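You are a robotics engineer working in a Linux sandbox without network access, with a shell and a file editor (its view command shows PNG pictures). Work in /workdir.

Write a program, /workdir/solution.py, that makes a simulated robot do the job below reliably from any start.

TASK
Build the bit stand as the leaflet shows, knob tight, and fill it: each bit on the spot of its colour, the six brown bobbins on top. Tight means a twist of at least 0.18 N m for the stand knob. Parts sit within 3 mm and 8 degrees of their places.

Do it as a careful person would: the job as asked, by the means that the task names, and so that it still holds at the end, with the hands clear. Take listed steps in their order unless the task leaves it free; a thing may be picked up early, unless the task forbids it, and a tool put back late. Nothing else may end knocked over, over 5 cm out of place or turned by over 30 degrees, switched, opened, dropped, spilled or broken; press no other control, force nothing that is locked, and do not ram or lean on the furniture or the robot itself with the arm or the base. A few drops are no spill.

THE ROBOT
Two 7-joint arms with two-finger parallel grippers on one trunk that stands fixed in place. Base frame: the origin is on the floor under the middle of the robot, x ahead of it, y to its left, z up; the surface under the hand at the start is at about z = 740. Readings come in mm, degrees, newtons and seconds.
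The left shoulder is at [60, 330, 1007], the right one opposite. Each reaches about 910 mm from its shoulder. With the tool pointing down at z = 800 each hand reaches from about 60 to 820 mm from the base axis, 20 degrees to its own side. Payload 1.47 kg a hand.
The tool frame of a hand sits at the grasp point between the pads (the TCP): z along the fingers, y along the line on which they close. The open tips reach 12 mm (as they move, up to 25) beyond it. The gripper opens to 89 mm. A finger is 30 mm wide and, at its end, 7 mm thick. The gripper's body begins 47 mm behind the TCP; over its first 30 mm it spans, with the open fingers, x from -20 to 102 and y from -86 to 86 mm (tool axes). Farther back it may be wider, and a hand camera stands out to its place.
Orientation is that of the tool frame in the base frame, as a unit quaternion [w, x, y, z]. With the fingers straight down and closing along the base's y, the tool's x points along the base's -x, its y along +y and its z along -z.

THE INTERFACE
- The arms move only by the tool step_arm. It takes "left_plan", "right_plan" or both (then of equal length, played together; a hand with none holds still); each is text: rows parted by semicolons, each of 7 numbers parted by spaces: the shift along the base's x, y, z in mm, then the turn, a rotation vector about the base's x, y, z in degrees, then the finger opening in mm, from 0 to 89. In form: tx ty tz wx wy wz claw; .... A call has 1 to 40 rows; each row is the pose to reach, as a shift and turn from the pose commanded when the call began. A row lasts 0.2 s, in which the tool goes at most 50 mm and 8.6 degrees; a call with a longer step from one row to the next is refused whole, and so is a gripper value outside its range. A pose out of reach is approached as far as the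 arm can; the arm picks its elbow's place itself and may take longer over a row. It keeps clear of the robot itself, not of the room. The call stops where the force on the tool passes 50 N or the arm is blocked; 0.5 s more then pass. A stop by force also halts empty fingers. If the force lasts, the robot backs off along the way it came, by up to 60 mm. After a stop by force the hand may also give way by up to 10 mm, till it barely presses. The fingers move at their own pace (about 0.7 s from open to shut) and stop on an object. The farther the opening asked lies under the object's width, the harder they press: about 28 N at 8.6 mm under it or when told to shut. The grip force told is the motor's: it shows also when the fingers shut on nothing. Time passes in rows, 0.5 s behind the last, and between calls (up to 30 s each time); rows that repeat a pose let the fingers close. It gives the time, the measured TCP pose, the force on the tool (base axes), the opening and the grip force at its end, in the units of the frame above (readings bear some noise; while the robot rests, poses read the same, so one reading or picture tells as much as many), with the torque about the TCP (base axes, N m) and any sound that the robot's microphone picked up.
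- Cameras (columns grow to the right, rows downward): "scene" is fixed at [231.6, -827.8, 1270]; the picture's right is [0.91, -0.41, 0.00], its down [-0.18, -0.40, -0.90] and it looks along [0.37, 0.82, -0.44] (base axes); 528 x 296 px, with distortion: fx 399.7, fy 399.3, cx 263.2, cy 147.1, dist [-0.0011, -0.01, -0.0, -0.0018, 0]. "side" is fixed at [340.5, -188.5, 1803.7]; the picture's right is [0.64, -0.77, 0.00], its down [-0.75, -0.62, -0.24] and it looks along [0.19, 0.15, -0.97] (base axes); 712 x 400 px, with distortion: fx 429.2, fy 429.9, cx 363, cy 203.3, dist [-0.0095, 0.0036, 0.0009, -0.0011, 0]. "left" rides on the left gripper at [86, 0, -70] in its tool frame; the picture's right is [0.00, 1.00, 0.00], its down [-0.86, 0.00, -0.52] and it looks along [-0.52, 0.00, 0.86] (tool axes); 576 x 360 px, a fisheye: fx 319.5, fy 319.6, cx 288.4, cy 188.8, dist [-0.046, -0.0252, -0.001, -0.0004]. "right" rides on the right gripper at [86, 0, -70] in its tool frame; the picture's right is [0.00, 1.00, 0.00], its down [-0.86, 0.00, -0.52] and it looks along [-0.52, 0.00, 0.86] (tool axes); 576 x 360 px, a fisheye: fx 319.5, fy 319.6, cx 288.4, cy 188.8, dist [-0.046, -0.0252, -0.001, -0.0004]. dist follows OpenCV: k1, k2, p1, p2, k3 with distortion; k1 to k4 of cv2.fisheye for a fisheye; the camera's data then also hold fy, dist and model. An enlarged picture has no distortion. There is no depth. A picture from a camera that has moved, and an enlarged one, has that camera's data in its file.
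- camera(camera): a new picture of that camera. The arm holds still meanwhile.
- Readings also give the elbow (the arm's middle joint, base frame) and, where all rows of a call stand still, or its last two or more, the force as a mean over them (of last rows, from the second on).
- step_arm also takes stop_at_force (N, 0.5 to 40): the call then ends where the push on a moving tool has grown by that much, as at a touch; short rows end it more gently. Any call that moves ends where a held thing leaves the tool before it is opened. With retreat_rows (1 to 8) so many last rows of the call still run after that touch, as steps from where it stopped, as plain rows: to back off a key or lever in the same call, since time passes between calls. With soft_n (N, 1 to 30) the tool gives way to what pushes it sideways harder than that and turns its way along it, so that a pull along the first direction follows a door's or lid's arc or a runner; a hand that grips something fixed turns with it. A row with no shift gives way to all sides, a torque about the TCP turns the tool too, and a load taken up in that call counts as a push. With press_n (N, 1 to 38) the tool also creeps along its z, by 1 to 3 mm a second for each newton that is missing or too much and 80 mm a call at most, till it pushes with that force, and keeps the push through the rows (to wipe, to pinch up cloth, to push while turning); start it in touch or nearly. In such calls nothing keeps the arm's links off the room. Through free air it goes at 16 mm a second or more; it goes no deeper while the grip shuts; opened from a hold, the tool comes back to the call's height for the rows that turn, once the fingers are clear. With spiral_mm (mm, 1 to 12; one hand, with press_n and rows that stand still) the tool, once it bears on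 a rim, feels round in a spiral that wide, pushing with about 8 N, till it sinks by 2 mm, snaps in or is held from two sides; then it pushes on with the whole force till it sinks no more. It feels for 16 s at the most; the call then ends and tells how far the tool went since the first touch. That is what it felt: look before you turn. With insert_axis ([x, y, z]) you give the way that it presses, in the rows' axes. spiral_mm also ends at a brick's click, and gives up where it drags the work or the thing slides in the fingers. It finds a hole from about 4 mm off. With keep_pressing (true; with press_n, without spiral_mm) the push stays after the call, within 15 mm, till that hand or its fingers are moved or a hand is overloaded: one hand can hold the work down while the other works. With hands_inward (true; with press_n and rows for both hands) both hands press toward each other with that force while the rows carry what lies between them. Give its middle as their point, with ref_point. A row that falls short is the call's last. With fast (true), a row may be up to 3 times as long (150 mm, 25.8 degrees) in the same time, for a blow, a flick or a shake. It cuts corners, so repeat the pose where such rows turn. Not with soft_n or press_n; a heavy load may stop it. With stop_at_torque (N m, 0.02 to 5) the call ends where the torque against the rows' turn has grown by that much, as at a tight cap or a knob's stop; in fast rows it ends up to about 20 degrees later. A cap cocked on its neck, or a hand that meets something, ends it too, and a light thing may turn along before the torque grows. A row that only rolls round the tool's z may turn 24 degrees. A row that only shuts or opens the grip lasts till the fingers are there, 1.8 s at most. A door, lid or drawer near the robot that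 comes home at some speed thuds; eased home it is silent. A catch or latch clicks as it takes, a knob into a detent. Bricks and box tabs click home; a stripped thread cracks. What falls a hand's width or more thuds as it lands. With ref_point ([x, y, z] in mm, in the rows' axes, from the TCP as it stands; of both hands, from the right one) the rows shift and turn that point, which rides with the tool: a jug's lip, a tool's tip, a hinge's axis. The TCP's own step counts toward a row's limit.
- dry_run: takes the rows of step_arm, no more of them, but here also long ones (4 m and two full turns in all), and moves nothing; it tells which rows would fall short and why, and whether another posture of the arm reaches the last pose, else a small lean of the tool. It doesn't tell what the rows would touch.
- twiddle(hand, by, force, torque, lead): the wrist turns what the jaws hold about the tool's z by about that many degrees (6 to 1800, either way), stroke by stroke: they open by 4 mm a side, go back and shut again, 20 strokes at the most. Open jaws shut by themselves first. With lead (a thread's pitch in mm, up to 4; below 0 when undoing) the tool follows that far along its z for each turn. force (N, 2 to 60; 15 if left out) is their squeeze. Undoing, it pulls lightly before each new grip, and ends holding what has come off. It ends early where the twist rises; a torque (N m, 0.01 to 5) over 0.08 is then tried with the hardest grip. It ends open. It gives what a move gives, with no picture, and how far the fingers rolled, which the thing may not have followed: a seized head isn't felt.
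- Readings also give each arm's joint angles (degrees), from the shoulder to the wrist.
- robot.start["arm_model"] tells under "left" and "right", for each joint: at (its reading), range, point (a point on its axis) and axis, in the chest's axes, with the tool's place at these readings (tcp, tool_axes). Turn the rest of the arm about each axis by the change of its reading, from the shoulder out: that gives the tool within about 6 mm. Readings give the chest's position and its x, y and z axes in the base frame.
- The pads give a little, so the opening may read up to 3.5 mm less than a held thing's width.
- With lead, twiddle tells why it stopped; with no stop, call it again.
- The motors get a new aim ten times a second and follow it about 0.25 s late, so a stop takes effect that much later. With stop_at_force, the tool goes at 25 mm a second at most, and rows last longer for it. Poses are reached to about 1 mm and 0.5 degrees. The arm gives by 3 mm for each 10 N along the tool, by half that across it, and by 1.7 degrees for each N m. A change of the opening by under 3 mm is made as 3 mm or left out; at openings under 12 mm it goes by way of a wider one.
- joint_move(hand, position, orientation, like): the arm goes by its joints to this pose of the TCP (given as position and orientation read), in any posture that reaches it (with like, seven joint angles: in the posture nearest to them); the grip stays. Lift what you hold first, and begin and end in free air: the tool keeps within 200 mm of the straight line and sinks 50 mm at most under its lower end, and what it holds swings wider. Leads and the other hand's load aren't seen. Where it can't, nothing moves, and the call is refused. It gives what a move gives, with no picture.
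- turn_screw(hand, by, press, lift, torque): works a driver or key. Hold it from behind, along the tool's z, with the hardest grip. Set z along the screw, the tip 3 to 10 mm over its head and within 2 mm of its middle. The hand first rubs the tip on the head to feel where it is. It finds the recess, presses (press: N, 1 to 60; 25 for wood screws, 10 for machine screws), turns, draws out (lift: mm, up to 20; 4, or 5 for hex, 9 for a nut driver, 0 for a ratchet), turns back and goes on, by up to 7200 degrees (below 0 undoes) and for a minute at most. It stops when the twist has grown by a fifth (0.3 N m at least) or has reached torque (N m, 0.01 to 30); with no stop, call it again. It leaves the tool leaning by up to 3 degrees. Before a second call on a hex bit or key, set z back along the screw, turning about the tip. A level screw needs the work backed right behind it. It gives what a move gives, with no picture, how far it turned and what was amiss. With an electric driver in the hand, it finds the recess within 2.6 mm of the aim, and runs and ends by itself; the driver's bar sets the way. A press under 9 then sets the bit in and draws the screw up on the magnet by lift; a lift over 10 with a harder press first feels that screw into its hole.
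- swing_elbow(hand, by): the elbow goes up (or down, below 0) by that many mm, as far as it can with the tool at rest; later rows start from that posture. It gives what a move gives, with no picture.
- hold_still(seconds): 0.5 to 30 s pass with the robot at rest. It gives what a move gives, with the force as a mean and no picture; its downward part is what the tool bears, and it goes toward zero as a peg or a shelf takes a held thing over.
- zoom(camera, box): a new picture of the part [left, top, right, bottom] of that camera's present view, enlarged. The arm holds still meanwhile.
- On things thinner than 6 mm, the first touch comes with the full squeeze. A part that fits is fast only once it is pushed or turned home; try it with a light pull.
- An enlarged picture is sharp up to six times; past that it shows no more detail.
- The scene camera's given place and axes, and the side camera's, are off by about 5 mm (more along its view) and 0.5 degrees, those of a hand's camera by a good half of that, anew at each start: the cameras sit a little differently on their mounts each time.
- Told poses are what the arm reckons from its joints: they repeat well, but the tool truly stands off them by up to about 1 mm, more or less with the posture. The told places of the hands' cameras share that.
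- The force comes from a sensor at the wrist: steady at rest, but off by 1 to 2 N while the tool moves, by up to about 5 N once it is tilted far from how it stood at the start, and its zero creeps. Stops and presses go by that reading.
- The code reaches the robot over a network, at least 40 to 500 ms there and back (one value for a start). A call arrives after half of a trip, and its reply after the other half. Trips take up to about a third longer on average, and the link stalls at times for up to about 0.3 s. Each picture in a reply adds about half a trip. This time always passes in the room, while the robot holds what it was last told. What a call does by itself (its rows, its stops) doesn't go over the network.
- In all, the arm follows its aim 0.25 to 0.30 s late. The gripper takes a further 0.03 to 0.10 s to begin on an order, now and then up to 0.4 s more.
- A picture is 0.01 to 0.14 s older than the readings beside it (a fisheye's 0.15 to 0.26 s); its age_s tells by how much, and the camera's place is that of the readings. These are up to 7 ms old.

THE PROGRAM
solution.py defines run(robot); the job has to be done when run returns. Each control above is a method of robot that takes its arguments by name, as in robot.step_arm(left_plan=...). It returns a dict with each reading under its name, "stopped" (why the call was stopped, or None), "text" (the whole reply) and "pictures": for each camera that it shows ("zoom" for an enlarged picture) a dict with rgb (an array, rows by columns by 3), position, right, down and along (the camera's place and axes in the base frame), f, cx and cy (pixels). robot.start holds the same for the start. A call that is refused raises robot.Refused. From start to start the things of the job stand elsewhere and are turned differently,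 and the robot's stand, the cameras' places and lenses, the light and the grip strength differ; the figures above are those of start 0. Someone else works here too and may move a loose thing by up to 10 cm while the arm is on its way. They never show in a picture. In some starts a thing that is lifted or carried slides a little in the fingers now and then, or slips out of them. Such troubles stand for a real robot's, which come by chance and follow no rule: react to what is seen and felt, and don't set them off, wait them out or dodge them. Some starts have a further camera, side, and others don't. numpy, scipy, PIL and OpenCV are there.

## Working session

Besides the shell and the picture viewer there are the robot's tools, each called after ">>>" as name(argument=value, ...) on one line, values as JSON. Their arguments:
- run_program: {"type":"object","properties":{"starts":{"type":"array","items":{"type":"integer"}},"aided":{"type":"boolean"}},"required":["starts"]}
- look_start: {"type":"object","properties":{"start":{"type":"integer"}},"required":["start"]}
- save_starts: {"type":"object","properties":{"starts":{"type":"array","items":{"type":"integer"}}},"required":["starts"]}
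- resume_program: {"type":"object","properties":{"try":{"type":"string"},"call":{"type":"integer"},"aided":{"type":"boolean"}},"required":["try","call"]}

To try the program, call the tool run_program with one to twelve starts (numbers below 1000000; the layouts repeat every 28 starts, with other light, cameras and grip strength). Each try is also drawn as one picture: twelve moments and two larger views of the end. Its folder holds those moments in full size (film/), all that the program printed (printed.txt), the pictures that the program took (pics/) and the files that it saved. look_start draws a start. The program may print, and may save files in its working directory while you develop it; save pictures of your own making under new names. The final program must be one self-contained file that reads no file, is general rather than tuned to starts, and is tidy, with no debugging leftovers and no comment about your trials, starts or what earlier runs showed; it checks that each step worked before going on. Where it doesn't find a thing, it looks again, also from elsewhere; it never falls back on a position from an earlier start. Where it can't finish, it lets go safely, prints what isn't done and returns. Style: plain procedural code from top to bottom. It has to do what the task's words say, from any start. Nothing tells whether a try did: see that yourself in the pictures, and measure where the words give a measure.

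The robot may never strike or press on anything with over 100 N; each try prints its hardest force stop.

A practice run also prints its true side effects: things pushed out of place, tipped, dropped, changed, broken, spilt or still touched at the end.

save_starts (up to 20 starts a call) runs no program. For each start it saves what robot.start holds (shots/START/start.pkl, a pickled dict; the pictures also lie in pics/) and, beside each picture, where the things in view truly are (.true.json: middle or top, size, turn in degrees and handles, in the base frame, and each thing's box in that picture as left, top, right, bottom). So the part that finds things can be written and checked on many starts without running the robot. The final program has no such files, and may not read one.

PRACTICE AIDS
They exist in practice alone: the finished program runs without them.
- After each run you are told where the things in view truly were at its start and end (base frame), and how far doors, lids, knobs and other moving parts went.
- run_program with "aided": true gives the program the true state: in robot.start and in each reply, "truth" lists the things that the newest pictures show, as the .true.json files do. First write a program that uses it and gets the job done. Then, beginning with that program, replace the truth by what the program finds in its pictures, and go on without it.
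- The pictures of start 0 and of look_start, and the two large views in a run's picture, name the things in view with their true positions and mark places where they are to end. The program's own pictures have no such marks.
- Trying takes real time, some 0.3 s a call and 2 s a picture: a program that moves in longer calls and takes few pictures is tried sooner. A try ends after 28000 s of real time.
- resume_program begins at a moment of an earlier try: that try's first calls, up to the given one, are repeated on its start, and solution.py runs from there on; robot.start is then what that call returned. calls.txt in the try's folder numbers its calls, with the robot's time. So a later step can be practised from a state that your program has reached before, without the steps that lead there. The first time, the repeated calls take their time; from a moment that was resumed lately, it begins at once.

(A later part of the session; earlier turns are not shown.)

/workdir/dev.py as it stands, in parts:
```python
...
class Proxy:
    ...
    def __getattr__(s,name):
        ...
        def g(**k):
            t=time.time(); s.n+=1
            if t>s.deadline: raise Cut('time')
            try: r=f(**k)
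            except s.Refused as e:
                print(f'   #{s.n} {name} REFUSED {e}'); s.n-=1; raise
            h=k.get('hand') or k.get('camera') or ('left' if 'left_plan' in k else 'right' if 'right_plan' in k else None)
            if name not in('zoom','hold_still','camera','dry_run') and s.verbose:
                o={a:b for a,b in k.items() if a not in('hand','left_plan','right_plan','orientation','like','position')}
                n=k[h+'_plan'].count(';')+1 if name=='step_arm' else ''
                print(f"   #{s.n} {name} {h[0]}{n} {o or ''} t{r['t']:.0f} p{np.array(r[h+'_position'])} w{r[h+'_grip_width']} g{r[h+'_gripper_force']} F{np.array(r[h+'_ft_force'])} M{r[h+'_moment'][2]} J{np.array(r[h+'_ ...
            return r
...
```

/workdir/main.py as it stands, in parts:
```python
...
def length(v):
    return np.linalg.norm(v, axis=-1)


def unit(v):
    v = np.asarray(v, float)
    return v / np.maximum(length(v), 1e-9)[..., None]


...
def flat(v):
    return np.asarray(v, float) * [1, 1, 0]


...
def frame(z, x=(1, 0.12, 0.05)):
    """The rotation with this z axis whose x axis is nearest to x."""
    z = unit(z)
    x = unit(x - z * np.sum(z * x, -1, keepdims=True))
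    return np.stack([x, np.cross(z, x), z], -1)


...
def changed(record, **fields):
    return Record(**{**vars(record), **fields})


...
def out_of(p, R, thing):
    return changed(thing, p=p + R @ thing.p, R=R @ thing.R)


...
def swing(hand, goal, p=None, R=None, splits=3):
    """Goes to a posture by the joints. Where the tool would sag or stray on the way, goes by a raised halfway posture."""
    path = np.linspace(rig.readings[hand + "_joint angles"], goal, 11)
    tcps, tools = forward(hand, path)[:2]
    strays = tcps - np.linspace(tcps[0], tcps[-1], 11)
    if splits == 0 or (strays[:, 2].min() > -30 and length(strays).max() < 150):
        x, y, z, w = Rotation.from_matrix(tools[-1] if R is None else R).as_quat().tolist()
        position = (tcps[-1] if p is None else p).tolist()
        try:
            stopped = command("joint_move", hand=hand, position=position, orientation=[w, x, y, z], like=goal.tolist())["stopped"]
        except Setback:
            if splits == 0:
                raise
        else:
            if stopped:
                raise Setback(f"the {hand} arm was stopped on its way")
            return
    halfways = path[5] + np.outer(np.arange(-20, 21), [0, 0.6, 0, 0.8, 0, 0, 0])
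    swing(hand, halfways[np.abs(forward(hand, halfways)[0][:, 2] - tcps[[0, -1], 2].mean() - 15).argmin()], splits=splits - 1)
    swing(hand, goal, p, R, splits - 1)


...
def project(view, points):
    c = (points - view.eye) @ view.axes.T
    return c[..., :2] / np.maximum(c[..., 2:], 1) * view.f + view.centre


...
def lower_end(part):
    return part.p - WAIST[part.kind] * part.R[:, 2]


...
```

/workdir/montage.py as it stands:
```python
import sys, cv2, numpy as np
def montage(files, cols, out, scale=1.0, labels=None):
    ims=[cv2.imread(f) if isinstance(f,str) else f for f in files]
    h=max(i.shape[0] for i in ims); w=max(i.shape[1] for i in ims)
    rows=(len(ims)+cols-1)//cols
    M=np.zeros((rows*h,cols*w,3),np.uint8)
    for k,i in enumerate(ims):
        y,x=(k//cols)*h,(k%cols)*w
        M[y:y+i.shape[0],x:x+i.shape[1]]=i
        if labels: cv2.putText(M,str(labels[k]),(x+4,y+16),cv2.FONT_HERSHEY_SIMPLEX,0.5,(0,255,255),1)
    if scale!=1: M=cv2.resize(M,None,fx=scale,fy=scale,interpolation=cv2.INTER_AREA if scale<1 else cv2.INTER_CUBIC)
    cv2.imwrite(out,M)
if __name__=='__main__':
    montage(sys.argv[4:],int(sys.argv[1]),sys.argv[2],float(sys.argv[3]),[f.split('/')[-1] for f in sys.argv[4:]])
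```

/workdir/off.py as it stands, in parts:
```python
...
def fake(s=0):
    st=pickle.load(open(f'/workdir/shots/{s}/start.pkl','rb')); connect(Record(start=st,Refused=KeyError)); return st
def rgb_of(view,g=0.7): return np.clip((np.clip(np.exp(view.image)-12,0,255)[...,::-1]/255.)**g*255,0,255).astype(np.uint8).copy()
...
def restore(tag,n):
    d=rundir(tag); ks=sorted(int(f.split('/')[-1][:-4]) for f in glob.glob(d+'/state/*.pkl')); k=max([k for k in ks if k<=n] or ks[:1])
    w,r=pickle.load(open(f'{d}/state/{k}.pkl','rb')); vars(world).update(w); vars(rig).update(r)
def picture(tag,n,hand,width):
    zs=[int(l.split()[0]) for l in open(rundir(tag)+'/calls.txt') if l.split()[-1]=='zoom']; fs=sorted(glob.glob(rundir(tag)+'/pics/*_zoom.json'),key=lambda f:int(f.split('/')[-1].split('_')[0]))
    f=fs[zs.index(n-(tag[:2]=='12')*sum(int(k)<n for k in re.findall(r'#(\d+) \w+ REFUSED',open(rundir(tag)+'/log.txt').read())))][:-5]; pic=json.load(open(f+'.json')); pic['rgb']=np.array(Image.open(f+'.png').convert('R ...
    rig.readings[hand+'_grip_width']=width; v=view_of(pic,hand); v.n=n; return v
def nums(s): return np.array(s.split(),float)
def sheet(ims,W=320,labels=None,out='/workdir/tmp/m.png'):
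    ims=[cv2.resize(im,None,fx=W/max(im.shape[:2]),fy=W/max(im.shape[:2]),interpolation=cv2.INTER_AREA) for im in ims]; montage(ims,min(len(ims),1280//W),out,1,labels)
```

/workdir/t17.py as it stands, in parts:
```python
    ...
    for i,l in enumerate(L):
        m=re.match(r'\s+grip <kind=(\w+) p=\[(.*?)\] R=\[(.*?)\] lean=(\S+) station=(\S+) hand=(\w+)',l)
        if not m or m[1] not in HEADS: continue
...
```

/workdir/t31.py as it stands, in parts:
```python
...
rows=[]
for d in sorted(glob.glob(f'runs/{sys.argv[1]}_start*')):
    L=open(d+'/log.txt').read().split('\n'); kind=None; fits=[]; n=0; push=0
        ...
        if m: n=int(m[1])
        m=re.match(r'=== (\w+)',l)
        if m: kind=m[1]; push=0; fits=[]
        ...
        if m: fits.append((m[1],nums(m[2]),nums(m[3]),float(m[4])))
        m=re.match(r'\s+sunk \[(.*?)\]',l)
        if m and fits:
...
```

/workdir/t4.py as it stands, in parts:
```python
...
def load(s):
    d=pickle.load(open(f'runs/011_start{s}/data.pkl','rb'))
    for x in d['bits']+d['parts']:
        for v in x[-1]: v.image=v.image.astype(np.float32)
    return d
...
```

View /workdir/tmp/m.png

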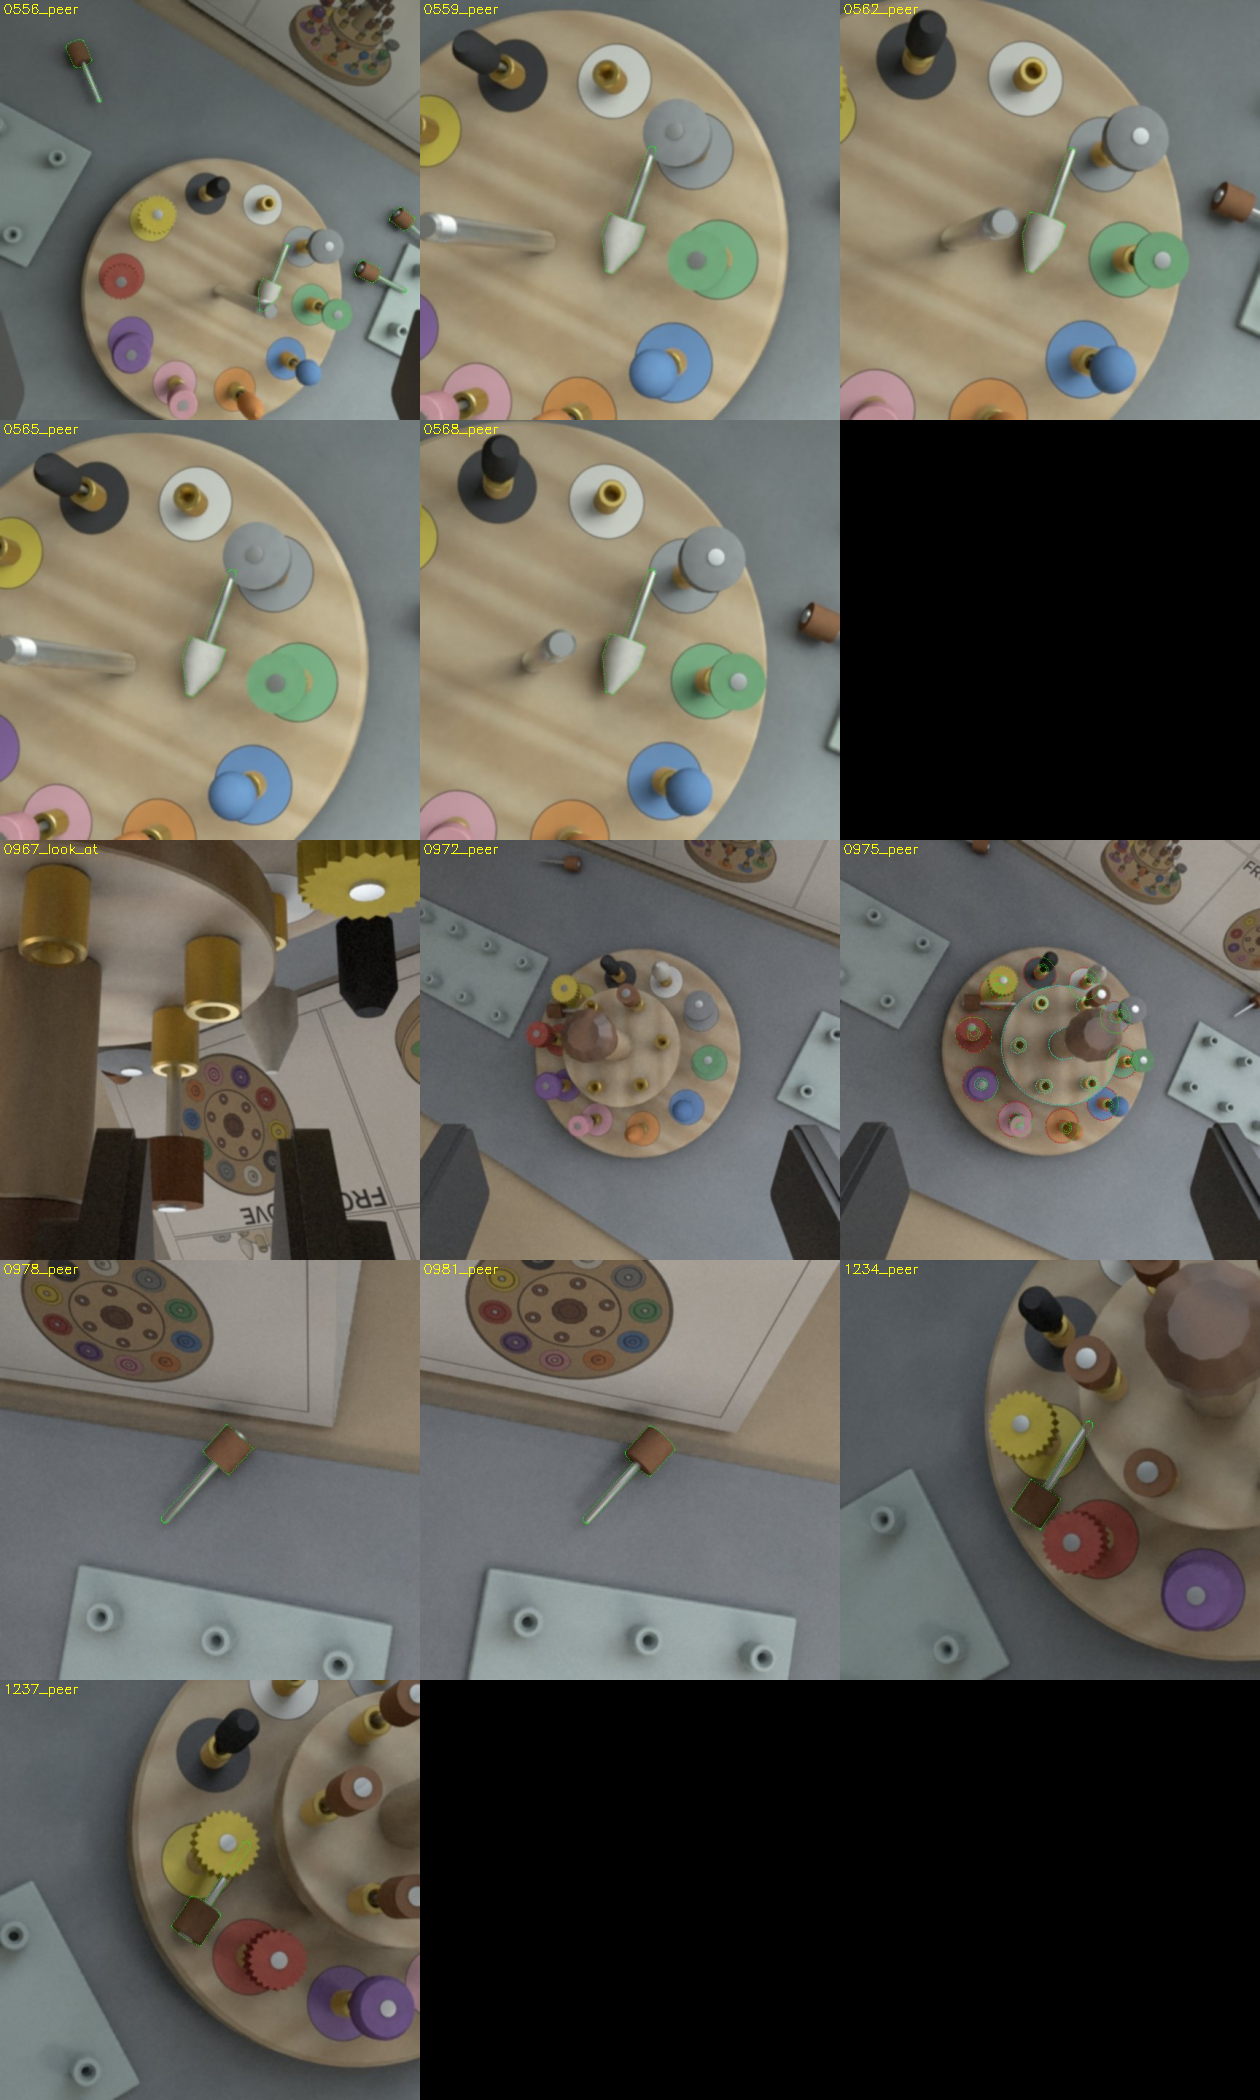

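```bash
cd /workdir && cat > t32.py <<'EOF'
"collect the close views before each push, with grip and outcome"
import sys,glob,re,numpy as np,pickle
from off import *
out=[]
for d in sorted(glob.glob(f'runs/{sys.argv[1]}_start*')):
    s=int(d.split('start')[1]); tag=f'{int(sys.argv[1])}_{s}'
    L=open(d+'/log.txt').read().split('\n'); grips=[]; views=[]; w={}; push=0; side=None
    for i,l in enumerate(L):
        m=re.match(r'\s+#(\d+) \w+ (l|r)\S* .*? w([\d.]+)',l.replace('step_arm','sa').replace('joint_move','jm'))
        if m: n=int(m[1]); w[m[2]]=float(m[3])
        m=re.match(r'=== (\w+)',l)
        if m: push=0; grips=[]
        m=re.match(r'\s+fit side_view n\[(\d+)\]',l)
        if m: side=int(m[1])
        m=re.match(r'\s+fit check_grip n\[(\d+)\]',l)
        if m and int(m[1])!=side: vn=int(m[1])
        m=re.match(r'\s+grip <kind=(\w+) p=\[(.*?)\] R=\[(.*?)\] lean=(\S+) station=(\S+) hand=(\w+)',l)
        if m: grips.append(dict(n=vn,kind=m[1],p=nums(m[2]),z=nums(m[3]),hand=m[6],w=w.get(m[6][0]),lean=float(m[4])))
        m=re.match(r'\s+sunk \[(.*?)\]',l)
        if m and len(grips)>=2 and not any('sunk' in L[k] for k in (i+1,i+2)):
            push+=1; out.append(dict(tag=tag,n=n,push=push,first=grips[-2],second=grips[-1],side=side,sunk=nums(m[1]),pick=grips[0]))
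pickle.dump(out,open(f'tmp/pushes{sys.argv[1]}.pkl','wb')); print(len(out),out[0])
EOF
python t32.py 021; sed -n 1,40p dev.py | cut -c1-220
```

```text
187 {'tag': '21_0', 'n': 120, 'push': 1, 'first': {'n': 114, 'kind': 'grey', 'p': array([-6.61, -0.09, 18.43]), 'z': array([-0.57,  0.01, -0.82]), 'hand': 'left', 'w': 21.1, 'lean': 35.0}, 'second': {'n': 118, 'kind': 'grey', 'p': array([-6.56,  0.04, 18.48]), 'z': array([-0.58,  0.01, -0.82]), 'hand': 'left', 'w': 21.1, 'lean': 35.0}, 'side': 115, 'sunk': array([ 0.45,  0.34, 12.81]), 'pick': {'n': 108, 'kind': 'grey', 'p': array([-6.57, -0.05, 18.47]), 'z': array([-0.57,  0.01, -0.82]), 'hand': 'left', 'w': 21.1, 'lean': 35.0}}
"dev harness: logs calls, keeps views"
import sys,os,time,pickle,traceback
import numpy as np,cv2
import main as M
from off import draw,rgb_of
np.set_printoptions(precision=2,suppress=True,linewidth=220)
class Cut(BaseException): pass
class Proxy:
    def __init__(s,r): s._r=r; s.start=r.start; s.Refused=r.Refused; s.n=0; s.verbose=True; s.deadline=1e18
    def __getattr__(s,name):
        f=getattr(s._r,name)
        def g(**k):
            t=time.time(); s.n+=1
            if t>s.deadline: raise Cut('time')
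            try: r=f(**k)
            except s.Refused as e:
                print(f'   #{s.n} {name} REFUSED {e}'); s.n-=1; raise
            h=k.get('hand') or k.get('camera') or ('left' if 'left_plan' in k else 'right' if 'right_plan' in k else None)
            if name not in('zoom','hold_still','camera','dry_run') and s.verbose:
                o={a:b for a,b in k.items() if a not in('hand','left_plan','right_plan','orientation','like','position')}
                n=k[h+'_plan'].count(';')+1 if name=='step_arm' else ''
                print(f"   #{s.n} {name} {h[0]}{n} {o or ''} t{r['t']:.0f} p{np.array(r[h+'_position'])} w{r[h+'_grip_width']} g{r[h+'_gripper_force']} F{np.array(r[h+'_ft_force'])} M{r[h+'_moment'][2]} J{np.array(r[h+'_
            return r
        return g
def begin(robot):
    tag=os.path.basename(os.getcwd())
    sys.stdout=open('log.txt','w',buffering=1)
    return Proxy(robot)
def keep(name,im):
    os.makedirs('dbg',exist_ok=True); keep.n=getattr(keep,'n',0)+1
    cv2.imwrite(f'dbg/{keep.n:03d}_{name}.jpg',im,[cv2.IMWRITE_JPEG_QUALITY,90])
NAME={'barrel stone':'pink','bullet stone':'orange','ball stone':'blue','cup stone':'green','saucer stone':'grey','felt cone':'white','rubber point':'black','bristle wheel':'yellow','flap wheel':'red','buffing wheel':'pu
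def true_pose(t):
    a=np.radians(t['yaw']-90); tl=np.radians(t['tilt']); z=np.array([np.cos(a)*np.sin(tl),np.sin(a)*np.sin(tl),np.cos(tl)])
    return np.array(t['centre'])-z*t['size'][2]/2,M.frame(z)
def truths(s):
    import glob,json
    seen={}
    for f in glob.glob(f'/workdir/shots/{s}/**/*.true.json',recursive=True):
        d=json.load(open(f))
```

```bash
cd /workdir && cat > t33.py <<'EOF'
import sys
from off import *
P=pickle.load(open('tmp/pushes021.pkl','rb')); last=None; V=[]
for e in P:
    if e['tag']!=last: fake(int(e['tag'].split('_')[1])); restore(e['tag'],100); last=e['tag']
    r={}
    for k in ('first','second'):
        g=e[k]; v=picture(e['tag'],g['n'],g['hand'],g['w']); part=out_of(v.tcp,v.tool,Record(kind=g['kind'],p=g['p'],R=frame(g['z'])))
        # crop to save memory
        c=project(v,lower_end(part)+18*part.R[:,2]).astype(int); h=int(v.f*36/length(part.p-v.eye)); lo=np.maximum(c-h,0); hi=c+h
        v=changed(v,image=v.image[lo[1]:hi[1],lo[0]:hi[0]].astype(np.float16),clear=v.clear[lo[1]:hi[1],lo[0]:hi[0]].copy(),centre=v.centre-lo)
        r[k]=(v,part)
    V.append((e,r))
pickle.dump(V,open('tmp/pushviews.pkl','wb'))
EOF
python t33.py; ls -la tmp/pushviews.pkl; cat > t34.py <<'EOF'
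from off import *
V=pickle.load(open('tmp/pushviews.pkl','rb')); ims=[];lab=[]
for e,r in V:
    v,part=r['second']; onward=unit(flat(lower_end(part)-v.eye)); err=e['sunk']@onward
    if e['sunk'][2]<5 and e['push']<3 or (e['sunk'][2]>5 and (abs(err)>2 or e['sunk'][2]>13.75)):
        v.image=v.image.astype(np.float32); c=project(v,lower_end(part)); im=rgb_of(v,.6); h=int(v.f*9/length(part.p-v.eye)); k=200/(2*h)
        im=cv2.warpAffine(im,np.array([[k,0,100-k*c[0]],[0,k,100-k*c[1]]]),(200,200),flags=cv2.INTER_CUBIC)
        for s in (-1,1): cv2.line(im,(100+s*22,100),(100+s*40,100),(0,255,0),1)
        ims.append(im); lab.append(f"{e['tag'][3:]}:{e['n']} {'IN' if e['sunk'][2]>5 else 'ms'} {err:.1f}")
print(len(ims)); sheet(ims,200,lab)
EOF
python t34.py
```

```text
-rw-r--r-- 1 agent agent 438030968 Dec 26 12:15 tmp/pushviews.pkl
33
```

```bash
cd /workdir; ls; wc -l src/*; cat opt.json; cat trial.py
```

```text
__pycache__
bf.py
build.py
dd.py
dev.py
eng.py
exp1.py
exp2.py
exp3.py
kin.py
lg.py
lib0.py
main.py
mm.py
montage.py
off.py
opt.json
ov.py
pics
runs
seats.py
shots
solution.py
src
start0
t1.py
t10.py
t11.py
t12.py
t13.py
t14.py
t15.py
t16.py
t17.py
t18.py
t19.py
t2.py
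t20.py
t21.py
t22.py
t23.py
t24.py
t25.py
t26.py
t27.py
t28.py
t29.py
t3.py
t30.py
t31.py
t32.py
t33.py
t34.py
t4.py
t5.py
t6.py
t7.py
t8.py
t9.py
t_base.py
t_kin.py
t_prof.py
t_surv.py
tmp
trial.py
  107 src/a_head.py
  201 src/b_arm.py
  175 src/c_eye.py
   85 src/d_models.py
  318 src/e_scene.py
  196 src/f_survey.py
  317 src/g_plan.py
  432 src/h_act.py
  113 src/i_job.py
 1944 total
{"real":5200,"setbacks":16}
"dev wrapper around main: logs, keeps annotated pictures and a pickle of state per call"
import sys; sys.path.insert(0,'/workdir')
from dev import *
import dev, main as M, copy
import json
OPT=json.load(open('/workdir/opt.json'))
MAIN=[None]
def nice(x):
    if isinstance(x,M.Record): return '<'+' '.join(f'{k}={nice(v) if k!="R" else nice(v[:,2])}' for k,v in vars(x).items() if k in('kind','p','R','score','lean','station','hand'))+'>'
    if isinstance(x,(list,tuple)): return '['+', '.join(nice(v) for v in x[:8])+']'
    if isinstance(x,float): return '%.2f'%x
    if isinstance(x,np.ndarray) and x.shape==(3,3): return 'z'+str(x[:,2])
    return str(x)
def hook(robot):
    depth=[0]; pend=[]
    def flush():
        while pend:
            v,name=pend.pop(0); keep(name,v.dbg); del v.dbg
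    look0=M.look
    def look(hand,target,span,**k):
        v=look0(hand,target,span,**k); v.n=robot.n; v.box=[rgb_of(v)]; v.name=f'{robot.n:04d}_{sys._getframe(1).f_code.co_name}'; save(v); return v
    def save(v):
        os.makedirs('dbg',exist_ok=True); cv2.imwrite(f'dbg/{v.name}.jpg',v.box[0],[cv2.IMWRITE_JPEG_QUALITY,85])
    M.look=look
    fit0=M.fit
    def fit(views,shape,p,R,ways,screens=(),scales=(1,.3,.1)):
        r=fit0(views,shape,p,R,ways,screens,scales); who=sys._getframe(1).f_code.co_name
        if who=='refit': who=sys._getframe(2).f_code.co_name
        if who not in('detect','find_tier','<genexpr>','seen_in_seat','find_slab','find_leaflet'):
            print(f'      fit {who} n{[v.n for v in views][-3:]} d{r[0]-p} t{M.turn_between(R,r[1])} s{r[2]:.2f}')
            v=views[-1]; v.k=getattr(v,'k',0)+1; draw(v,shape,r[0],r[1],v.box[0],[(0,255,0),(0,0,255),(255,255,0),(255,0,255)][(v.k-1)%4],screens); save(v)
        return r
    M.fit=fit
    def wrap(name,after=None):
        f=getattr(M,name)
        def g(*a,**k):
            t=time.time(); r=f(*a,**k); 
            if after: after(r,a,time.time()-t)
            return r
        setattr(M,name,g)
    def stock(r,a,t):
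        print(f'   stock {t:.1f}s',' '.join(f'{p.kind}{p.score*100:.0f}@{p.p[0]:.0f},{p.p[1]:.0f},{p.p[2]:.0f}/{p.R[2,2]:.1f}' for p in r if p.score>.55))
        for v in a[0]:
            for p in r:
                if p.score>.55: draw(v,M.SHAPES[p.kind],p.p,p.R,v.box[0])
            save(v)
    wrap('take_stock',stock)
    wrap('plan_fitting',lambda r,a,t:print(f'   plan_fitting {t:.1f}s',nice(a[0]),nice(r)))
    wrap('plan_shifting',lambda r,a,t:print(f'   plan_shifting {t:.1f}s',nice(r)))
    wrap('seen_in_seat',lambda r,a,t:print('      seat',a[1].kind,r and (r.p-a[1].p,round(r.score,2))) or r and [ (draw(v,M.SHAPES[r.kind],r.p,r.R,v.box[0]),save(v)) for v in a[0]])
    wrap('check_grip',lambda r,a,t:print('      grip',nice(M.rig.grip)))
    wrap('calibrate_on_base',lambda r,a,t:print('   cal',a[0],M.rig.offset[a[0]],M.rig.wood[a[0]],r))
    f0=M.feel_down
    def feel_down(*a,**k):
        r=f0(*a,**k); L=sys._getframe(1).f_locals
        if 'mouth' in L: print('      sunk',L['mouth']-M.held_tip())
        return r
    M.feel_down=feel_down
    w0=M.work_on
    def work_on(job):
        print(f'=== {job.name} call {robot.n} t{M.rig.readings["t"]:.0f} real {time.time()-T0:.0f} cpu {time.process_time():.0f}')
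        os.makedirs('state',exist_ok=True); pickle.dump((vars(M.world),{k:v for k,v in vars(M.rig).items() if k in('offset','wood','claw','grip','busy')}),open(f'state/{robot.n}.pkl','wb'))
        return w0(job)
    M.work_on=work_on
    d0=M.do_step; only=OPT.get('only',{}).get(str(start_no()))
    if only: M.do_step=lambda jobs: d0([j for j in jobs if j.kind in only])
    l0=M.let_go; count=[0]
    def let_go():
        count[0]+=1; l0()
        if count[0]>=OPT.get('setbacks',12): raise Cut('too many setbacks')
    M.let_go=let_go
    robot.deadline=T0+OPT.get('real',3000)
def resume(robot,tag,n):
    import off
    now=robot.start; robot.n=n; c0=M.connect
    def connect(r):
        r.start=pickle.load(open(f'/workdir/shots/{tag.split("_")[1]}/start.pkl','rb')); c0(r); M.rig.readings.update(now)
    M.connect=connect; M.get_bearings=lambda: off.restore(tag,n)
def run(robot):
    global T0; T0=time.time()
    robot=begin(robot); hook(robot)
    if OPT.get('resume'): resume(robot,*OPT['resume'])
    try: (MAIN[0] or M.run)(robot)
    except (Exception,Cut): print(traceback.format_exc())
    print(f'END calls {robot.n} real {time.time()-T0:.0f} cpu {time.process_time():.0f}')
```

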